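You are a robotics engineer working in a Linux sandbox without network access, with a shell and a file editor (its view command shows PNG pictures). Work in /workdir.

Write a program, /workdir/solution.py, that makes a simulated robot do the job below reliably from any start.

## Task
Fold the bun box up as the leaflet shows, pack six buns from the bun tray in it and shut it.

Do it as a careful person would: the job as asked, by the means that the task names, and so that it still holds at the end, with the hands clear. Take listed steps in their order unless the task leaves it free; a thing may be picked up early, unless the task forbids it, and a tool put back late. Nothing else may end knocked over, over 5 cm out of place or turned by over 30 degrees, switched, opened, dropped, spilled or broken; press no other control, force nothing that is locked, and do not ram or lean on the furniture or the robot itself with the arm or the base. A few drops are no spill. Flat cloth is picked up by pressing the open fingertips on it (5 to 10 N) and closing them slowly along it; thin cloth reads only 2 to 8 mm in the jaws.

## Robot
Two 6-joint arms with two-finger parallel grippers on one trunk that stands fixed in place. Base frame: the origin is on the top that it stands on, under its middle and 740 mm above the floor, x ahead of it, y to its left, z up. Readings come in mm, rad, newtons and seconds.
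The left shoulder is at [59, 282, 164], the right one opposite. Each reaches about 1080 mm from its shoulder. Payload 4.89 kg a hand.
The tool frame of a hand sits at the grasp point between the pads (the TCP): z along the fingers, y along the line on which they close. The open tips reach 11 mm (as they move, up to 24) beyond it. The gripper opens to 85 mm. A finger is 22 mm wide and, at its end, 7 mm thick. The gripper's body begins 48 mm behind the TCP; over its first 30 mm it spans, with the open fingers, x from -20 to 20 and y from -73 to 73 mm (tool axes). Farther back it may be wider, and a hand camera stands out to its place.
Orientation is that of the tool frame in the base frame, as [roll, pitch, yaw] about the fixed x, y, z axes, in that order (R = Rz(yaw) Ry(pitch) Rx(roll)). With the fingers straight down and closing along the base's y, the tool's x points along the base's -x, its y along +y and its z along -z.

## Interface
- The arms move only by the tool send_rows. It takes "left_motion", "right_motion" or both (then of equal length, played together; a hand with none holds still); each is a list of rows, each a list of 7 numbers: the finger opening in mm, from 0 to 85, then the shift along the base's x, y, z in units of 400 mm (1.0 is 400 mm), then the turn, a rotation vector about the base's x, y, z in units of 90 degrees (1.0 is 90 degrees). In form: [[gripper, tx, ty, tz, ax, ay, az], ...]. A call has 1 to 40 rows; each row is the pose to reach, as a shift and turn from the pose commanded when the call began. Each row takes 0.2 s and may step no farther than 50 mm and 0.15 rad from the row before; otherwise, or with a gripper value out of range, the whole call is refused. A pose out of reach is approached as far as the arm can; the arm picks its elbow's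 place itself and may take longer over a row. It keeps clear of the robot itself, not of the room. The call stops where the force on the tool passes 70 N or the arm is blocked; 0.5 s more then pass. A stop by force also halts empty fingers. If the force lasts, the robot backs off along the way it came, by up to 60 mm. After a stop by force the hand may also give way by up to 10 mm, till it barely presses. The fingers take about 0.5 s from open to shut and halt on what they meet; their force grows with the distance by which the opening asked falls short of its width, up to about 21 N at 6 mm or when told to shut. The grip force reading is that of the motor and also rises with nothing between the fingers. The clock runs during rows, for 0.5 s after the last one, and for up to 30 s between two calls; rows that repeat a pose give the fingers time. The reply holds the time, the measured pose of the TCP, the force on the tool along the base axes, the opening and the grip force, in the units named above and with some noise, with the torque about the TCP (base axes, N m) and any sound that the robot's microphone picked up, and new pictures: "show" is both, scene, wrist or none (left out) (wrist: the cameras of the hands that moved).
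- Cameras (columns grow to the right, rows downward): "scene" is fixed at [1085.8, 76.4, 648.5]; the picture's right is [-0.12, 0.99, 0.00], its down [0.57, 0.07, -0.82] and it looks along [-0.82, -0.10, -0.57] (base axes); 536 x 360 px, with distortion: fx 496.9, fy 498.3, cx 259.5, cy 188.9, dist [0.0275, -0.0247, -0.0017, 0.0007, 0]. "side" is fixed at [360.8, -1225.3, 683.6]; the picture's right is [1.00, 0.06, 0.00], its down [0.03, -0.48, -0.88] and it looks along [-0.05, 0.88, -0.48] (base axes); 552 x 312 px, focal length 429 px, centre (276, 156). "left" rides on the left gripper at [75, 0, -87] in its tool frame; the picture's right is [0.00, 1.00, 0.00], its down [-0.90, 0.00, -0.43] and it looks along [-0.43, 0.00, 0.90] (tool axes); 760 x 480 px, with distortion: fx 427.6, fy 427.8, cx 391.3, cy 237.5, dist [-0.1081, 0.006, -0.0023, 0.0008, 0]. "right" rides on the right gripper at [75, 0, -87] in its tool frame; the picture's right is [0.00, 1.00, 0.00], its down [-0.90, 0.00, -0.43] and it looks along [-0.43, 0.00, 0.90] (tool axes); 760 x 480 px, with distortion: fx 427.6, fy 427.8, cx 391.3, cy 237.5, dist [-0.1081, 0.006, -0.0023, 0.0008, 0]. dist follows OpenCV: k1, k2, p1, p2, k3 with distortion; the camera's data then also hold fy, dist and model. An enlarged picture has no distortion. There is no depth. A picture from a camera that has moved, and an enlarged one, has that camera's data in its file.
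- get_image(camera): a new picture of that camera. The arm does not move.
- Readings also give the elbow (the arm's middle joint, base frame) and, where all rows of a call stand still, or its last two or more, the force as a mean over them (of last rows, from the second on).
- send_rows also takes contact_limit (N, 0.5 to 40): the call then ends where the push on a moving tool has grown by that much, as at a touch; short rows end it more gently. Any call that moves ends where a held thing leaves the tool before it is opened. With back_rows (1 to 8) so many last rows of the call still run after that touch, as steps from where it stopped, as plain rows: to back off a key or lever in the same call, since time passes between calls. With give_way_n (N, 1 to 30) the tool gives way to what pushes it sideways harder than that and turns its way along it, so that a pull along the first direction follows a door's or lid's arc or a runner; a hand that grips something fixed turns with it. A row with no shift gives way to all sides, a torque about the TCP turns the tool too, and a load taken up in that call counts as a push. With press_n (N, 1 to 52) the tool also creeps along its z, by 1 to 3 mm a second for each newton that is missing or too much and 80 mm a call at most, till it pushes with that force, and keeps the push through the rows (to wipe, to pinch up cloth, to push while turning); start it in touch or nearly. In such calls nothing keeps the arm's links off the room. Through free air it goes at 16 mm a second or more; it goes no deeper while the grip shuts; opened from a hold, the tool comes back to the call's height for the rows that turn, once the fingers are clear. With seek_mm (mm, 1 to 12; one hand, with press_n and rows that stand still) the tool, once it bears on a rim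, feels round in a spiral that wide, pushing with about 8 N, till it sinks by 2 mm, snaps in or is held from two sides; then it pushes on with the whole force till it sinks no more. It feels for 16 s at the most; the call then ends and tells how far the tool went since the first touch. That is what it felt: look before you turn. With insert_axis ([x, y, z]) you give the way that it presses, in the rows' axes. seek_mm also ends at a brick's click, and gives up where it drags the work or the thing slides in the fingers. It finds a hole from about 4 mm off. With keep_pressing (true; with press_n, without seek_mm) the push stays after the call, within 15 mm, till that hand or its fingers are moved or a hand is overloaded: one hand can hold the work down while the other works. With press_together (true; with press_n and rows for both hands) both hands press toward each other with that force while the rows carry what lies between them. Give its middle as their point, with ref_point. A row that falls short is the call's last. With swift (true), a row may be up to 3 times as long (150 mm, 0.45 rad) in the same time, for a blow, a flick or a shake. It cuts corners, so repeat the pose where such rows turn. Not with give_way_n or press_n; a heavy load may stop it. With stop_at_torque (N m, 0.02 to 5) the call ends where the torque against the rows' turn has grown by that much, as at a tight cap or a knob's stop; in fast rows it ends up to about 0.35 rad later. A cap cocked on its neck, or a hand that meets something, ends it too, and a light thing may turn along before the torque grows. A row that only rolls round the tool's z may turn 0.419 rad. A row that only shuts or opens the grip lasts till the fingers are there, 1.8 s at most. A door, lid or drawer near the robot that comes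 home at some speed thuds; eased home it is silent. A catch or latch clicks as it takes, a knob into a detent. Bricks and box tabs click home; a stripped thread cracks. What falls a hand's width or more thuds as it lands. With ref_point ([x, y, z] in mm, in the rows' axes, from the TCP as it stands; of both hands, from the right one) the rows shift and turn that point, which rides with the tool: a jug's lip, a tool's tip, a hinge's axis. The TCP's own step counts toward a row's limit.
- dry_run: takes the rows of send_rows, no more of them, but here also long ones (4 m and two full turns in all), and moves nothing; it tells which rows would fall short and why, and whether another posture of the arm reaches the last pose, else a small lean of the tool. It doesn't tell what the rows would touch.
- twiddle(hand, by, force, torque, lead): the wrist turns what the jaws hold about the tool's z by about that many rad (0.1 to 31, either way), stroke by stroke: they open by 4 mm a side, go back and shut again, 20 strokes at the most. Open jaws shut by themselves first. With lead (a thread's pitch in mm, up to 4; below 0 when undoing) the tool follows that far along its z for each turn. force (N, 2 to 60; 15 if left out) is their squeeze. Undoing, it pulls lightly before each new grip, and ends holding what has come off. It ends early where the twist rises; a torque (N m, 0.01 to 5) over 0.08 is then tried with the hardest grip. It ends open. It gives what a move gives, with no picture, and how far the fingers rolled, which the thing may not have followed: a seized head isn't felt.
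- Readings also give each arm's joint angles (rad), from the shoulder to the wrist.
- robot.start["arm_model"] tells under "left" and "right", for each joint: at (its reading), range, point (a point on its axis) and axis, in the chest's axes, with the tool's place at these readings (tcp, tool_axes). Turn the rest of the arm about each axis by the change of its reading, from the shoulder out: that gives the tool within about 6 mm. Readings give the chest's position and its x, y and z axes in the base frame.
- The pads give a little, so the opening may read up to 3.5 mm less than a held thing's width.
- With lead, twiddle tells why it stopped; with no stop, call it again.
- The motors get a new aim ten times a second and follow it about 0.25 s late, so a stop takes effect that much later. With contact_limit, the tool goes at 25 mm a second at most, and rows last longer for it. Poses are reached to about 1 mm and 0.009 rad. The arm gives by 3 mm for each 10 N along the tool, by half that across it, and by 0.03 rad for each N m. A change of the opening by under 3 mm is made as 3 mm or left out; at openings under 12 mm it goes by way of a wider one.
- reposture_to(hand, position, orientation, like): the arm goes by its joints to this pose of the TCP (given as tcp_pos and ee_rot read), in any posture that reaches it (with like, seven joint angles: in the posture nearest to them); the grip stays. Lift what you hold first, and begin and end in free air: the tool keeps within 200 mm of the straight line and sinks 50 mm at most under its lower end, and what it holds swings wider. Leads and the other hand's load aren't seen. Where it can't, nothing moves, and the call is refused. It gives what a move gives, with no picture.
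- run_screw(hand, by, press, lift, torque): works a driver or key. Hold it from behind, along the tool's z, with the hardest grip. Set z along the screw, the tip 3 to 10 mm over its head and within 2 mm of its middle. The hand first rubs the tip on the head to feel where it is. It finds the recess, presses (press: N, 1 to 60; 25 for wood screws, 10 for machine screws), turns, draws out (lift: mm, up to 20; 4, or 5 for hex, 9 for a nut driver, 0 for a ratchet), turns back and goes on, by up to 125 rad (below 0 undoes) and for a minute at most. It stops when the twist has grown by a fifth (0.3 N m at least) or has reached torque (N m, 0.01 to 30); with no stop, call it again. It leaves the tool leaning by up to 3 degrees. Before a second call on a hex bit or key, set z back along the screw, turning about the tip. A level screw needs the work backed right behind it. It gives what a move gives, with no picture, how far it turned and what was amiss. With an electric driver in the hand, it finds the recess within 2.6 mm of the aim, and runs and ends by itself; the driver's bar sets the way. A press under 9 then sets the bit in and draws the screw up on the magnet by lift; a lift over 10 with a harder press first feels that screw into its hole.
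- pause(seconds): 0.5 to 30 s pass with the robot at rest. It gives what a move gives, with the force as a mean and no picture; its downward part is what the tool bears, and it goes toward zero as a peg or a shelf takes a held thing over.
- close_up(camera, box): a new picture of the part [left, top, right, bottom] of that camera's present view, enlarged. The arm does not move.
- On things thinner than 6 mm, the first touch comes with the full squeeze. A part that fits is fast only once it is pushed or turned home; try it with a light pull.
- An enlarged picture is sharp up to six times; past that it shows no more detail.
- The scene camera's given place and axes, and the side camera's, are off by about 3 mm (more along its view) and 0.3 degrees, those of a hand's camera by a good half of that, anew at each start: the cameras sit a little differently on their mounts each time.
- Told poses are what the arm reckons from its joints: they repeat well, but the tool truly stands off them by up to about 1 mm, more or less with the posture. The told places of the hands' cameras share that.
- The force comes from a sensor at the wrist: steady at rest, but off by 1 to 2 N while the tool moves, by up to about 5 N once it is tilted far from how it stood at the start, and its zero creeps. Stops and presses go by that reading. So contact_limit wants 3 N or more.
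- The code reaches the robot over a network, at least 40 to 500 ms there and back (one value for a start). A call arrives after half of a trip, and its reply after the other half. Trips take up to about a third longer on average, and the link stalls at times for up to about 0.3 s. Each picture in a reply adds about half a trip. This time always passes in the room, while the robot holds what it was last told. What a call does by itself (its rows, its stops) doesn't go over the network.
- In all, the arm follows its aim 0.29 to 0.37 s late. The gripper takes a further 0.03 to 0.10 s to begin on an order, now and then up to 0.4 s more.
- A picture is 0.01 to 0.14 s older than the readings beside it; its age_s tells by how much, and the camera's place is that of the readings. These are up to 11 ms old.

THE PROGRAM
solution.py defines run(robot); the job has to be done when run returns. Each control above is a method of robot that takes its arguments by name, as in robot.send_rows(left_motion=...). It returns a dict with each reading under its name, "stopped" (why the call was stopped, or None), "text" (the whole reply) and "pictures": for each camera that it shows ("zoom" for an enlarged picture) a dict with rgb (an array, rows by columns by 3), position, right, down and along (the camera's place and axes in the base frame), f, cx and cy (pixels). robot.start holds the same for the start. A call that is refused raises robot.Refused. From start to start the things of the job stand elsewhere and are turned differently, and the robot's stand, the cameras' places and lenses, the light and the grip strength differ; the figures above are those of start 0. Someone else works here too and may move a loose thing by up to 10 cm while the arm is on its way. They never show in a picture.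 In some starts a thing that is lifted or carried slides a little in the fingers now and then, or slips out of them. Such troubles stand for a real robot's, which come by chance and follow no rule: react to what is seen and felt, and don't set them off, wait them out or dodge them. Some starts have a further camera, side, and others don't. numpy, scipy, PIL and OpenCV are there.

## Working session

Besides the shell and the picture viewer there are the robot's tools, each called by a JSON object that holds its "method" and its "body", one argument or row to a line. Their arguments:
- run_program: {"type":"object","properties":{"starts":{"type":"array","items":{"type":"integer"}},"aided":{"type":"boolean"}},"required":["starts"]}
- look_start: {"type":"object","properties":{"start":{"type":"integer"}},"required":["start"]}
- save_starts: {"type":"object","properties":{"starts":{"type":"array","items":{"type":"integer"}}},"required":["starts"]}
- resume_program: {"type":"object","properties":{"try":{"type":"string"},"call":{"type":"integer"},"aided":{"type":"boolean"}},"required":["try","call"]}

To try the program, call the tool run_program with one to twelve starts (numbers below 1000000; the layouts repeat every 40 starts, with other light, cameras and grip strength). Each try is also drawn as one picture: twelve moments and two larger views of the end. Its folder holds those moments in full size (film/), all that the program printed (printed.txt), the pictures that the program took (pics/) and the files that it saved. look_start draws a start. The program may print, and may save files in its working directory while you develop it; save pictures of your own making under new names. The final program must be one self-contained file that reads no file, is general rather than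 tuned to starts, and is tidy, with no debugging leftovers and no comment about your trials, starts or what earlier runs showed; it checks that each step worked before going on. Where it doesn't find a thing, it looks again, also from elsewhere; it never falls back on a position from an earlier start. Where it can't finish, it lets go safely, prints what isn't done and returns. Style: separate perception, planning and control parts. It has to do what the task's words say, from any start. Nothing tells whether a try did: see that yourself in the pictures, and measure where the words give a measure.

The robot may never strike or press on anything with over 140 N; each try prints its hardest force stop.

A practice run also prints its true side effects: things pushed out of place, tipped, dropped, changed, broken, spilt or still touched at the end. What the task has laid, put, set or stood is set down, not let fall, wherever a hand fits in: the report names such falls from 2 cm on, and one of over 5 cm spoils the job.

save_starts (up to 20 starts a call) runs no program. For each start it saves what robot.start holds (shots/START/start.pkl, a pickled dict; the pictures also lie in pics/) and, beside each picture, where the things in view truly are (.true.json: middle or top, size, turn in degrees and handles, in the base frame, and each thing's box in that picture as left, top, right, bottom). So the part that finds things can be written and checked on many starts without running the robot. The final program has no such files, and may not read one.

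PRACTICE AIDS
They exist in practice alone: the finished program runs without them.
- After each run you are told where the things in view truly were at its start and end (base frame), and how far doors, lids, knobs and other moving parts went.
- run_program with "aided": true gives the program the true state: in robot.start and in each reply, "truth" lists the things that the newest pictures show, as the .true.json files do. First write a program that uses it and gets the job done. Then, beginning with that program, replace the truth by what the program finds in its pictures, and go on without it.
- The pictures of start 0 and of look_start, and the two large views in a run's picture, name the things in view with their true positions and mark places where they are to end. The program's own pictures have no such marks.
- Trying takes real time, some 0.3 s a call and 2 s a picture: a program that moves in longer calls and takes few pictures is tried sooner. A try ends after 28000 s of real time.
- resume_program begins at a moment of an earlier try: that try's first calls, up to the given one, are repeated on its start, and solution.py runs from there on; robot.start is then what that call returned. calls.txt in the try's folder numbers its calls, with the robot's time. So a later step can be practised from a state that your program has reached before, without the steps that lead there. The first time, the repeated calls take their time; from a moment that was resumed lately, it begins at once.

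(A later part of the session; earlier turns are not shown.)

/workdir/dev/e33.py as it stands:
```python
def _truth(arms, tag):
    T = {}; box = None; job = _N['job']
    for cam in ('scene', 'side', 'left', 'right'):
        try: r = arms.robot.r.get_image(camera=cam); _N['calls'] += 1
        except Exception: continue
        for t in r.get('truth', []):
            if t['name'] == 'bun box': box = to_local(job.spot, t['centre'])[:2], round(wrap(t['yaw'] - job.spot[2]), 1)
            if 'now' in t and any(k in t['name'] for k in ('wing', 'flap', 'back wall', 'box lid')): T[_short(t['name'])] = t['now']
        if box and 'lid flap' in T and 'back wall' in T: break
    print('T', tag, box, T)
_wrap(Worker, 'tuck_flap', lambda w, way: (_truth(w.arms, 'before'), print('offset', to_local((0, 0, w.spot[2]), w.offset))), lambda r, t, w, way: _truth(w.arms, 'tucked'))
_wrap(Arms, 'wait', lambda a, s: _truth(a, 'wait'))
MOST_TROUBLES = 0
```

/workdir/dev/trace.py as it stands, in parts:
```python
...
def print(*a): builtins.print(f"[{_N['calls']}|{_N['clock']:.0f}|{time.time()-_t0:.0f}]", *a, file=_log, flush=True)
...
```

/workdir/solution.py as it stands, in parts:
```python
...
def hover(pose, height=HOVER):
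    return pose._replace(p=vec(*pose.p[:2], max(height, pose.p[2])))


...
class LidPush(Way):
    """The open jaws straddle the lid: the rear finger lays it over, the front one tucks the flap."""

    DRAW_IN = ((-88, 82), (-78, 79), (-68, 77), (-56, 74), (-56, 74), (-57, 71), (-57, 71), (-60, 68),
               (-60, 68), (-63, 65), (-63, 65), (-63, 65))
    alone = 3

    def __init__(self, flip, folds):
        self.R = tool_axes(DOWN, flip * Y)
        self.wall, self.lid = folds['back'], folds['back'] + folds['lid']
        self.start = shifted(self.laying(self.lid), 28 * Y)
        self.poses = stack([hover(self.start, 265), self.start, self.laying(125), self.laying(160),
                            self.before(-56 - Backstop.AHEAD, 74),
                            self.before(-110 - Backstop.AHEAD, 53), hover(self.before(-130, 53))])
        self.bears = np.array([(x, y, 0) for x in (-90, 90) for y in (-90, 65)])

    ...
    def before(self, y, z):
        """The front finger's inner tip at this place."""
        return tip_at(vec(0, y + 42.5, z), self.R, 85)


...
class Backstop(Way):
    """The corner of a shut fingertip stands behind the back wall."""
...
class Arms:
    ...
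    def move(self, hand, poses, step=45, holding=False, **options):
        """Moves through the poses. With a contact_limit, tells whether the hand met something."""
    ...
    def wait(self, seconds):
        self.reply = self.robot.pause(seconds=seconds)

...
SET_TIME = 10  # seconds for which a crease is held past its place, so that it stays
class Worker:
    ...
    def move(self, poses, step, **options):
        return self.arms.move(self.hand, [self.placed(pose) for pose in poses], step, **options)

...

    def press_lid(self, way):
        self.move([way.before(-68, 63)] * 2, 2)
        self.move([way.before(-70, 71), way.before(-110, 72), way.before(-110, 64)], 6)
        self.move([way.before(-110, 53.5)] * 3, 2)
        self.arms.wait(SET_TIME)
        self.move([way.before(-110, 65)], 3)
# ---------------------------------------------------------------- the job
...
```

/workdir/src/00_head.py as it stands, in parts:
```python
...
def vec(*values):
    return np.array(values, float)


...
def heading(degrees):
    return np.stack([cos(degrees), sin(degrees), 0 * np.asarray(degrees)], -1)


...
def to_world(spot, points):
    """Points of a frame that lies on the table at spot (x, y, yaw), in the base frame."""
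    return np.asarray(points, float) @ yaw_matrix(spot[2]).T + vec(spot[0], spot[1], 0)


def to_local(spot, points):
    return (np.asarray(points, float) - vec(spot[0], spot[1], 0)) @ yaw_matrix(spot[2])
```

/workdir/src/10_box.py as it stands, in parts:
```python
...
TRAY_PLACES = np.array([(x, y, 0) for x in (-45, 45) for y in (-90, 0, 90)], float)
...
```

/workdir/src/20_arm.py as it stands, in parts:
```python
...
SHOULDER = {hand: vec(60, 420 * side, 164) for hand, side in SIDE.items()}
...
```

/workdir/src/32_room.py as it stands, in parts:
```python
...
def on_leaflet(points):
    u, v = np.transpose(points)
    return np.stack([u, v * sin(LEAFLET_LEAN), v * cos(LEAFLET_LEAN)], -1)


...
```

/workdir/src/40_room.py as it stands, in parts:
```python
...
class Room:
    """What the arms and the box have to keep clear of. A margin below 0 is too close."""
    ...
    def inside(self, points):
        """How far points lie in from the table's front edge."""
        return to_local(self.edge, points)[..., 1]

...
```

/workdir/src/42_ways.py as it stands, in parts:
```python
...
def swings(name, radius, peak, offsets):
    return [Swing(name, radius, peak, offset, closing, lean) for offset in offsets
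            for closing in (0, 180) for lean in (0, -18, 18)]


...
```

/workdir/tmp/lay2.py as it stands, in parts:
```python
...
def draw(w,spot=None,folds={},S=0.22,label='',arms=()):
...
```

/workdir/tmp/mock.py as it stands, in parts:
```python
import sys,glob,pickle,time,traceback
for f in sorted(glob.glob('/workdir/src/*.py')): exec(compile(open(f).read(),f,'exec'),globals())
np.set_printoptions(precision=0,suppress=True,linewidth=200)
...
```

```bash
cd /workdir && cat > tmp/ed.py <<'E'
def sub(path, a, b):
    s = open(path).read(); assert s.count(a) == 1, (path, a, s.count(a)); open(path, 'w').write(s.replace(a, b))
def cut(path, a, b, new):
    s = open(path).read(); i = s.index(a); j = s.index(b, i) if b else len(s); open(path, 'w').write(s[:i] + new + s[j:])
H, B, A, V, R2, R, W, P, T, C, K, J = ('/workdir/src/' + n + '.py' for n in '00_head 10_box 20_arm 30_view 32_room 40_room 42_ways 44_plan 46_route 50_arms 52_skills 60_job'.split())
E
cd tmp && python3 - <<'E'
from ed import *
cut(K, "    def press_lid(", None, '''    def press_lid(self, way):
        """Presses the lid down until its creases have set."""
        self.move([way.before(*place) for place in way.PRESS], 2)
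        self.arms.wait(SET_TIME)
        self.move([way.before(way.PRESS[-1][0], 65)], 3)
''')
sub(W, "    alone = 3\n", "    PRESS = ((-67, 60), (-80, 56), (-83, 51), (-83, 51))\n    alone = 3\n")
sub(W, "self.before(-110 - Backstop.AHEAD, 53), hover(self.before(-130, 53))])", "self.before(-83 - Backstop.AHEAD, 51), hover(self.before(-100, 51))])")
E
cd ..; ./mkd 049_start22 374; cat dev/e33.py >> solution.py; python3 -m py_compile solution.py
```

```text
RESUME = {'call': 374, 'spot': [389.8, 111.0, 115.3], 'folds': {'left wall': 91, 'left front ear': 86, 'left back ear': 86, 'right wall': 91, 'right f
```

{"method": "resume_program", "body": {
  "try": "049_start22",
  "call": 374,
  "aided": true
}}

```text
start 22: the program ran to its end; ended at 909 s after 28 calls; force stops 0; side effects: none; picture: runs/052_start22/film.png
truly, at the start (base frame, mm): bun box middle [311.0, 159.0, 2.0], turned 121.0 degrees; bun middle [361.0, 640.0, 18.0], turned 2.0 degrees; bun box inside top [310.0, 158.0, 3.0], turned 121.0 degrees; bun middle [444.0, 480.0, 18.0], turned 94.0 degrees; bun middle [281.0, 599.0, 18.0], turned -65.0 degrees; bun middle [402.0, 560.0, 18.0], turned -132.0 degrees; bun middle [364.0, 439.0, 18.0], turned 27.0 degrees; bun middle [323.0, 519.0, 18.0], turned 161.0 degrees; bun box left front ear middle [461.0, 103.0, 2.0], turned to -0.0 degrees (shut 90.0, open 0.0); rye starter jar middle [140.0, 1095.0, 49.0], turned 90.0 degrees; wheat name plate middle [215.0, 1095.0, 28.0], turned 90.0 degrees; spelt name plate middle [270.0, 1095.0, 28.0], turned 90.0 degrees; bun box left side middle [375.0, 52.0, 2.0], turned to 0.0 degrees (shut 90.0, open 0.0); wheat starter jar middle [45.0, 1095.0, 49.0], turned 90.0 degrees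; parts board middle [145.0, 1145.0, 10.0], turned 90.0 degrees; bun box wall top middle [422.0, 225.0, 2.0], turned to -0.0 degrees (shut 90.0, open 0.0)
truly, at the end (base frame, mm): bun box middle [414.0, 122.0, 2.0], turned 115.0 degrees; bun middle [410.0, 55.0, 17.0], turned 127.0 degrees; bun box inside top [412.0, 122.0, 3.0], turned 115.0 degrees; bun middle [360.0, 159.0, 17.0], turned -3.0 degrees; bun middle [385.0, 107.0, 17.0], turned 66.0 degrees; bun middle [464.0, 82.0, 17.0], turned 104.0 degrees; bun middle [438.0, 132.0, 17.0], turned -95.0 degrees; bun box lid middle [408.0, 119.0, 51.0], turned to 93.6 degrees (shut 90.0, open 0.0); bun box wall top middle [478.0, 153.0, 53.0], turned to 84.3 degrees (shut 90.0, open 0.0); bun box back wall middle [346.0, 90.0, 27.0], turned to 87.6 degrees (shut 90.0, open 0.0); bun box lid flap middle [471.0, 149.0, 29.0], turned to 86.1 degrees (shut 90.0, open 0.0); bun box inner wall middle [475.0, 151.0, 28.0], turned to 94.9 degrees (shut 90.0, open 0.0); bun box front wall middle [481.0, 154.0, 27.0], turned to 89.5 degrees (shut 90.0, open 0.0); bun box left back ear middle [380.0, 28.0, 27.0], turned to 89.5 degrees (shut 90.0, open 0.0); bun box right back ear middle [320.0, 156.0, 27.0], turned to 89.4 degrees (shut 90.0, open 0.0); bun box left front ear middle [508.0, 90.0, 27.0], turned to 89.6 degrees (shut 90.0, open 0.0)
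truly, parts that move: bun box left front ear turns from 90 (shut) to 0 (open) degrees: -0 at the start, -0 to 89.6 on the way, 89.6 at the end; bun box left side turns from 90 (shut) to 0 (open) degrees: 0 at the start, 0 to 90.2 on the way, 90.2 at the end; bun box wall top turns from 90 (shut) to 0 (open) degrees: -0 at the start, -0 to 84.3 on the way, 84.3 at the end; bun box lid flap turns from 90 (shut) to 0 (open) degrees: 53.7 at the start, 53.3 to 103.7 on the way, 86.1 at the end; bun box inner wall turns from 90 (shut) to 0 (open) degrees: 94.9 at the start, 94.9 to 94.9 on the way, 94.9 at the end; bun box front wall turns from 90 (shut) to 0 (open) degrees: 89.5 at the start, 89.5 to 89.5 on the way, 89.5 at the end; bun box lid turns from 90 (shut) to 0 (open) degrees: 9 at the start, 9 to 93.6 on the way, 93.6 at the end; bun box right side turns from 90 (shut) to 0 (open) degrees: 89.7 at the start, 89.7 to 89.7 on the way, 89.7 at the end
```

```bash
cd /workdir; ./lg 052_start22 389 440 | cut -c1-200
```

```text
389 T before (array([0. ,-15.3]),np.float64(-0.3)) {lid flap: 53.3,back wall: 90.5,lid: 69.4}
389 offset [-0. -15.4 0.]
390 tuck_flap l 40 [-0.2 -30.5 84.3] F [2.9,2.9,2.0] g 85.1 0.1 
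391 tuck_flap l 11 [-0.1 -34.8 77.5] F [-2.2,-0.3,5.5] g 85.7 0.2 
392 T tucked (array([-0.4,-16.2]),np.float64(-0.3)) {lid: 73.2,back wall: 90.5,lid flap: 102.1}
393 press_lid l 15 [-0.5 -55.5 63.5] F [-1.3,-1.0,6.4] g 86.0 0.4 
394 T wait (array([-0.1,-27.4]),np.float64(-0.3)) {lid: 90.3,back wall: 90.5,lid flap: 90.0}
396 press_lid l 5 [0.1 -56.1 75.1] F [0.7,0.5,0.0] g 85.1 0.0 
397 shut r 5 [-0.3 115.4 58.6] F [1.8,2.0,-0.2] g 0.0 18.3 
398 lift r 5 [-0.2 116. 149.7] F [1.4,1.9,-0.5] g 0.0 18.2 
399 lift l 5 [-0.1 -55.8 175.2] F [0.2,0.7,0.1] g 85.1 0.1 
402 look2 fit [414.7 121. 115.2] share 0.98 sd 1.9 ERR [0.7 -1. 0.2] tilt 0 0.3s {lid: 93.6,wall top: 84.3,back wall: 87.6,lid flap: 86.1,inner wall: 94.9,front wall: 89.5,l be: 89.5,r be: 89.4,l fe: 
402 rather 1.00
402 END
```

View /workdir/runs/052_start22/film.png

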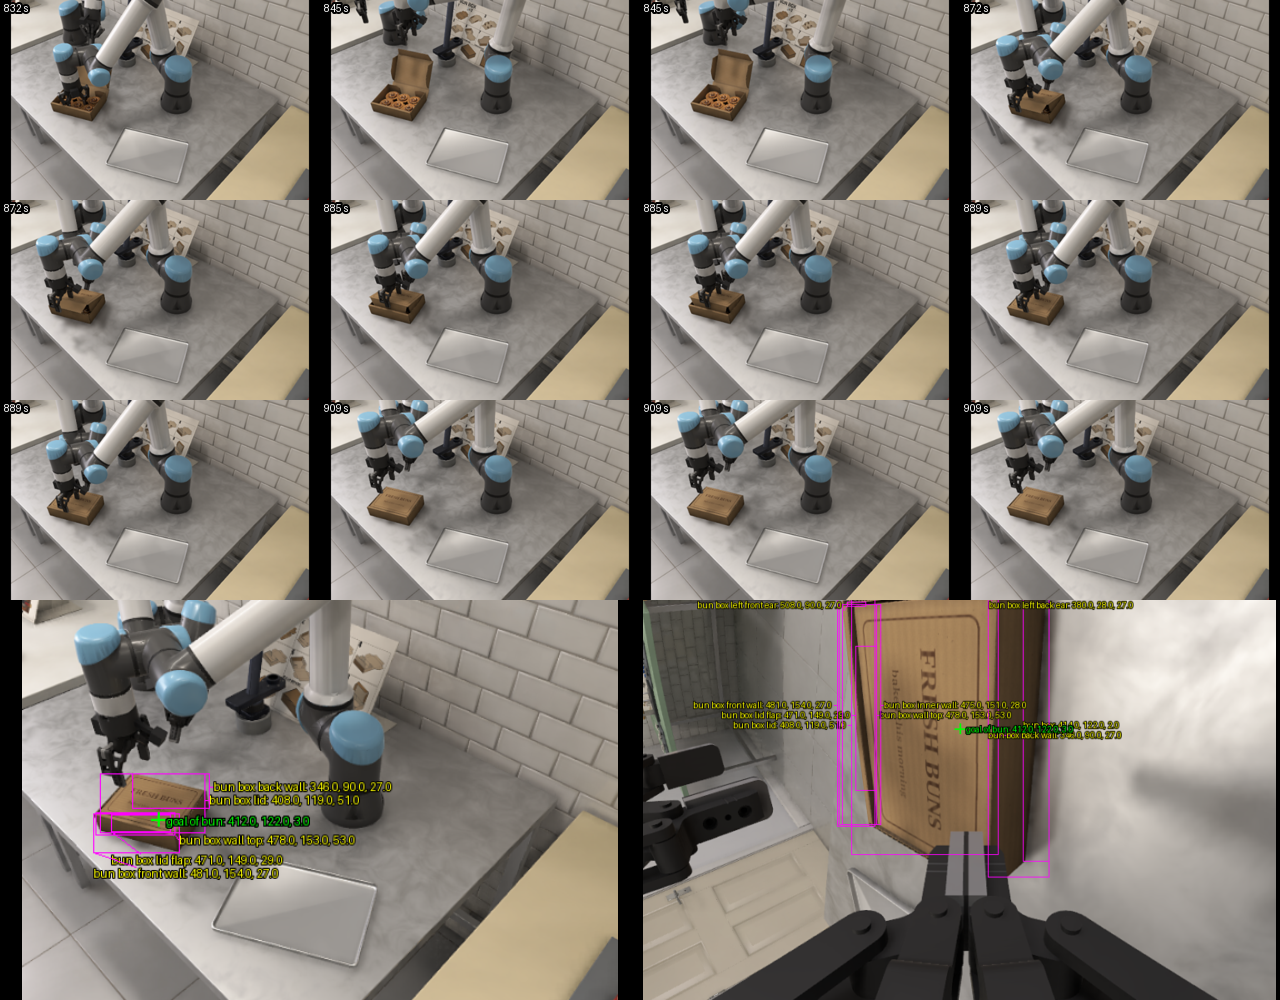

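```bash
cd /workdir
cat tmp/mock.py; cat tmp/lay2.py | head -50; cat tmp/all.sh; ls runs/044*/film runs/044*/pics | head -40
```

```text
import sys,glob,pickle,time,traceback
for f in sorted(glob.glob('/workdir/src/*.py')): exec(compile(open(f).read(),f,'exec'),globals())
np.set_printoptions(precision=0,suppress=True,linewidth=200)
W=pickle.load(open('/workdir/tmp/worlds.pkl','rb'))
class Mock:
    class Refused(Exception): pass
    def __init__(s,n):
        s.r=dict(pickle.load(open(f'/workdir/shots/{n}/start.pkl','rb')));s.start=dict(s.r);s.rows=0;s.calls=0;s.worst=[];s.job=None
    def pose(s,h): return Pose(vec(*s.r[h+'_tcp_pos']),Rotation.from_euler('xyz',s.r[h+'_ee_rot']).as_matrix(),max(0,s.r[h+'_finger_gap']))
    def send_rows(s,**k):
        h='left' if 'left_motion' in k else 'right';M=np.array(k[h+'_motion']);p=s.pose(h);s.rows+=len(M);s.calls+=1
        assert len(M)<=40
        P=Pose(p.p+M[:,1:4]*400,Rotation.from_rotvec(M[:,4:]*np.pi/2).as_matrix()@p.R,M[:,0])
        a=Arm(h,P);o=arm_clearance(a.body,Arm(other(h),s.pose(other(h))).body).min()
        m=s.job.room.arm_margin(a,capsules(((0,0,-99),(0,0,-99),1))).min()
        if min(o,m)<-3: s.worst.append(f"{'/'.join([f.name for f in traceback.extract_stack()[:-1] if f.name not in ('call','move','fly')][-2:])}:{h[0]}:{o:.0f},{m:.0f}")
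        s.r={**s.r,h+'_tcp_pos':P.p[-1],h+'_ee_rot':Rotation.from_matrix(P.R[-1]).as_euler('xyz'),h+'_finger_gap':M[-1,0],'text':'heard: click','stopped':None}
        return s.r
    def pause(s,seconds): s.rows+=seconds*5;return s.r
def survey(j):
    j.spot=vec(*w['box']);j.room=Room(w['edge'],w['leaflet'],w['tray'],list(to_world(w['tray'],TRAY_PLACES)));j.arms.robot.job=j
Job.survey=survey
Job.find_box=lambda j,*a,**k:[]
shows_rather=lambda *a:1
find_buns=lambda *a:list(job.room.buns)
Arms.views=lambda *a:[]
Worker.feel_in=lambda *a:0
Worker.feel_edge=lambda w,way:w.lower(way.start)
Mock.dry_run=lambda s,**k:{'text':''}
Arms.press=lambda *a,**k:None
_g=Arms.grip
Arms.grip=lambda a,h,g:max(_g(a,h,g),3)
def short(n): return ''.join(w[0] for w in n.split())+(n[-3] if 'wing' in n else n[1] if ' ' not in n else '')
_p=plan_step
def plan_step(*a):
    c,ms=_p(*a)
    for m in ms: out.append(f">{m.hand[0]}{'t' if m.grip.lean else ''}({m.path[-1][0]:.0f},{m.path[-1][1]:.0f},{wrap(m.path[-1][2]):.0f})")
    out.append(f"{short(c.step.name)}-{c.hand[0]}");return c,ms
import builtins
def print(*a): out.append('['+' '.join(map(str,a))+']')
if __name__=='__main__':
  for n in map(int,sys.argv[1:]):
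    w=W[n];R=Mock(n);out=[];t=time.time();job=Job(R)
    try: job.run()
    except Trouble as e: out.append('FAIL '+str(e))
    except Exception: out.append(traceback.format_exc())
    builtins.print(n,' '.join(out),f'| {R.calls} calls {R.rows/5+R.calls*.8:.0f}s sim, {time.time()-t:.0f}s cpu',R.worst,flush=True)
from P import *
W=pickle.load(open('/workdir/tmp/worlds.pkl','rb'))
def draw(w,spot=None,folds={},S=0.22,label='',arms=()):
    im=np.full((int(1150*S),int(1300*S),3),255,np.uint8)
    px=lambda P:np.int32(np.stack([(650-np.asarray(P)[...,1])*S,(750-np.asarray(P)[...,0])*S],-1))
    cv2.fillPoly(im,[px(to_world(w['edge'],[(-2000,0,0),(2000,0,0),(2000,890,0),(-2000,890,0)]))],(225,225,225))
    for s in box_solids(w['box'] if spot is None else spot,folds): cv2.polylines(im,[cv2.convexHull(px(s))],True,(30,90,160),1)
    cv2.polylines(im,[px(to_world(w['tray'],[(x*100,y*145,0) for x,y in((1,1),(1,-1),(-1,-1),(-1,1))]))],True,(0,140,0),1)
    cv2.polylines(im,[px(to_world(w['leaflet'],on_leaflet([(-215,0),(215,0),(215,310),(-215,310)])))],True,(200,0,200),1)
    for c,r in((SHOULDER['left'],75),(SHOULDER['right'],75),(vec(0,0,0),45)): cv2.circle(im,tuple(px(c)),int(r*S),(0,0,0),-1)
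    for c in SHOULDER.values(): cv2.circle(im,tuple(px(c)),int(255*S),(150,150,255),1)
    cv2.putText(im,label,(3,14),0,.5,(0,0,255),1);cv2.rectangle(im,(0,0),im.shape[1::-1],(0,0,0))
    return im
if __name__=='__main__':
    ims=[draw(W[i],label=str(i),S=.17) for i in range(40)]
    cv2.imwrite('/workdir/tmp/a.png',np.vstack([np.hstack(ims[i:i+8]) for i in range(0,40,8)]))
export OMP_NUM_THREADS=1 OPENBLAS_NUM_THREADS=1
cd /workdir; S=$1; shift; A=();B=(); i=0
for n in ${@:-$(seq 0 39)}; do if ((i++%2)); then B+=($n); else A+=($n); fi; done
python3 $S ${A[@]} > tmp/o0.txt 2>&1 & python3 $S ${B[@]} > tmp/o1.txt 2>&1; wait; cat tmp/o0.txt tmp/o1.txt | sort -s -n -k1,1
runs/044_start0/film:
00_0s.png
01_6s.png
02_6s.png
03_12s.png
04_14s.png
05_14s.png
06_19s.png
07_19s.png
08_25s.png
09_30s.png
10_30s.png
11_31s.png

runs/044_start0/pics:
000_left.json
000_left.png
000_right.json
000_right.png
000_scene.json
000_scene.png
000_side.json
000_side.png
009_scene.json
009_scene.png
020_scene.json
020_scene.png
021_side.json
021_side.png

runs/044_start5/film:
00_0s.png
01_6s.png
02_6s.png
03_12s.png
04_12s.png
05_18s.png
06_18s.png
07_24s.png
08_24s.png
```

View /workdir/start0/pics/000_side.png

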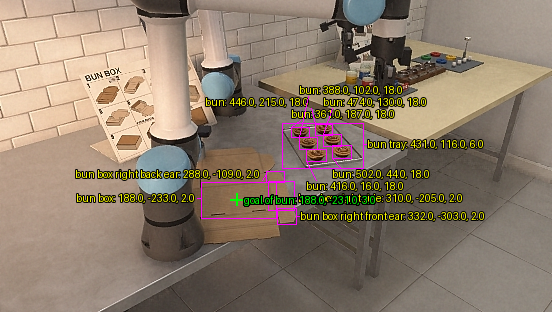

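View /workdir/start0/pics/000_scene.png

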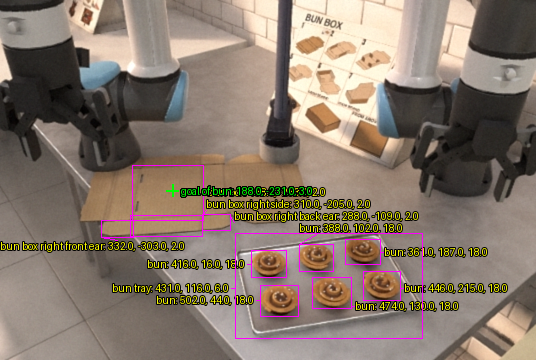

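```bash
cd /workdir && cat > tmp/lf.py <<'E'
from lay2 import *
ims=[]
for i in (0,1,7,24,38,5,12,16,34,11):
    w=W[i]; room=Room(w['edge'],w['leaflet'],w['tray'],list(to_world(w['tray'],TRAY_PLACES)))
    out=[]
    for d in (60,100,140,180,220):
        l=w['leaflet']+d*heading(w['leaflet'][2])*-1
        r=Room(w['edge'],l,w['tray'],[]); out.append(round(float(r.swings['left'][0])))
    print(i,np.round(w['leaflet']),'edge',np.round(w['edge']),'swing',np.round(room.swings['left']),out,'top in',np.round(room.inside(to_world(w['leaflet'],on_leaflet([(-215,310),(215,310)])))), 'base',np.round(to_local(w['leaflet'],SHOULDER['left'])), 'mast',np.round(to_local(w['leaflet'],vec(0,0,0))))
    ims.append(draw(w,label=str(i),S=.2))
cv2.imwrite('/workdir/tmp/a.png',np.vstack([np.hstack(ims[i:i+5]) for i in (0,5)]))
E
cd tmp && python3 lf.py; ls ../runs | grep 044; python3 - <<'E'
import cv2,glob,numpy as np
fs=sorted(glob.glob('/workdir/runs/044_*/pics/02*_side.png'))+sorted(glob.glob('/workdir/runs/044_*/pics/02*_scene.png'))
ims=[cv2.resize(cv2.imread(f),(552,340)) for f in fs[:4]]
while len(ims)<4: ims.append(ims[0]*0)
cv2.imwrite('/workdir/tmp/b.png',np.vstack([np.hstack(ims[:2]),np.hstack(ims[2:4])]))
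E
```

```text
0 [-87.  93.  46.] edge [ 309. -309.   45.] swing [ -4. 102.] [-16, -88, -88, -88, -88] top in [722. 726.] base [336. 125. 164.] mast [  -5. -127.    0.]
1 [-105.  106.   44.] edge [ 276. -271.   46.] swing [-12. 116.] [-22, -88, -88, -88, -88] top in [699. 692.] base [338. 108. 164.] mast [   1. -149.    0.]
7 [-139.  103.   34.] edge [ 316. -310.   46.] swing [ -6. 102.] [-26, -88, -88, -88, -88] top in [812. 730.] base [343. 148. 164.] mast [  56. -164.    0.]
24 [-120.   96.   40.] edge [ 315. -309.   46.] swing [ -6. 102.] [-24, -88, -88, -88, -88] top in [775. 730.] base [345. 136. 164.] mast [  32. -150.    0.]
38 [-123.  108.   40.] edge [ 311. -306.   46.] swing [-12. 104.] [-25, -88, -88, -88, -88] top in [778. 740.] base [342. 118. 164.] mast [  24. -162.    0.]
5 [-197.  139.   40.] edge [ 272. -272.   45.] swing [-41. 116.] [-88, -88, -88, -88, -88] top in [802. 760.] base [377.  54. 164.] mast [  64. -232.    0.]
12 [-178.  112.   46.] edge [ 311. -306.   46.] swing [-38. 104.] [-88, -88, -88, -88, -88] top in [802. 802.] base [386.  46. 164.] mast [  44. -206.    0.]
16 [-177.  169.   42.] edge [ 278. -273.   46.] swing [-47. 116.] [-54, -88, -88, -88, -88] top in [806. 780.] base [344.  28. 164.] mast [  19. -244.    0.]
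34 [-185.  146.   55.] edge [ 273. -273.   45.] swing [-64. 116.] [-88, -88, -88, -88, -88] top in [740. 815.] base [365. -44. 164.] mast [ -13. -235.    0.]
11 [-176.  123.   48.] edge [ 318. -318.   45.] swing [-44. 100.] [-88, -88, -88, -88, -88] top in [806. 832.] base [379.  21. 164.] mast [  24. -213.    0.]
044_start0
044_start5
```

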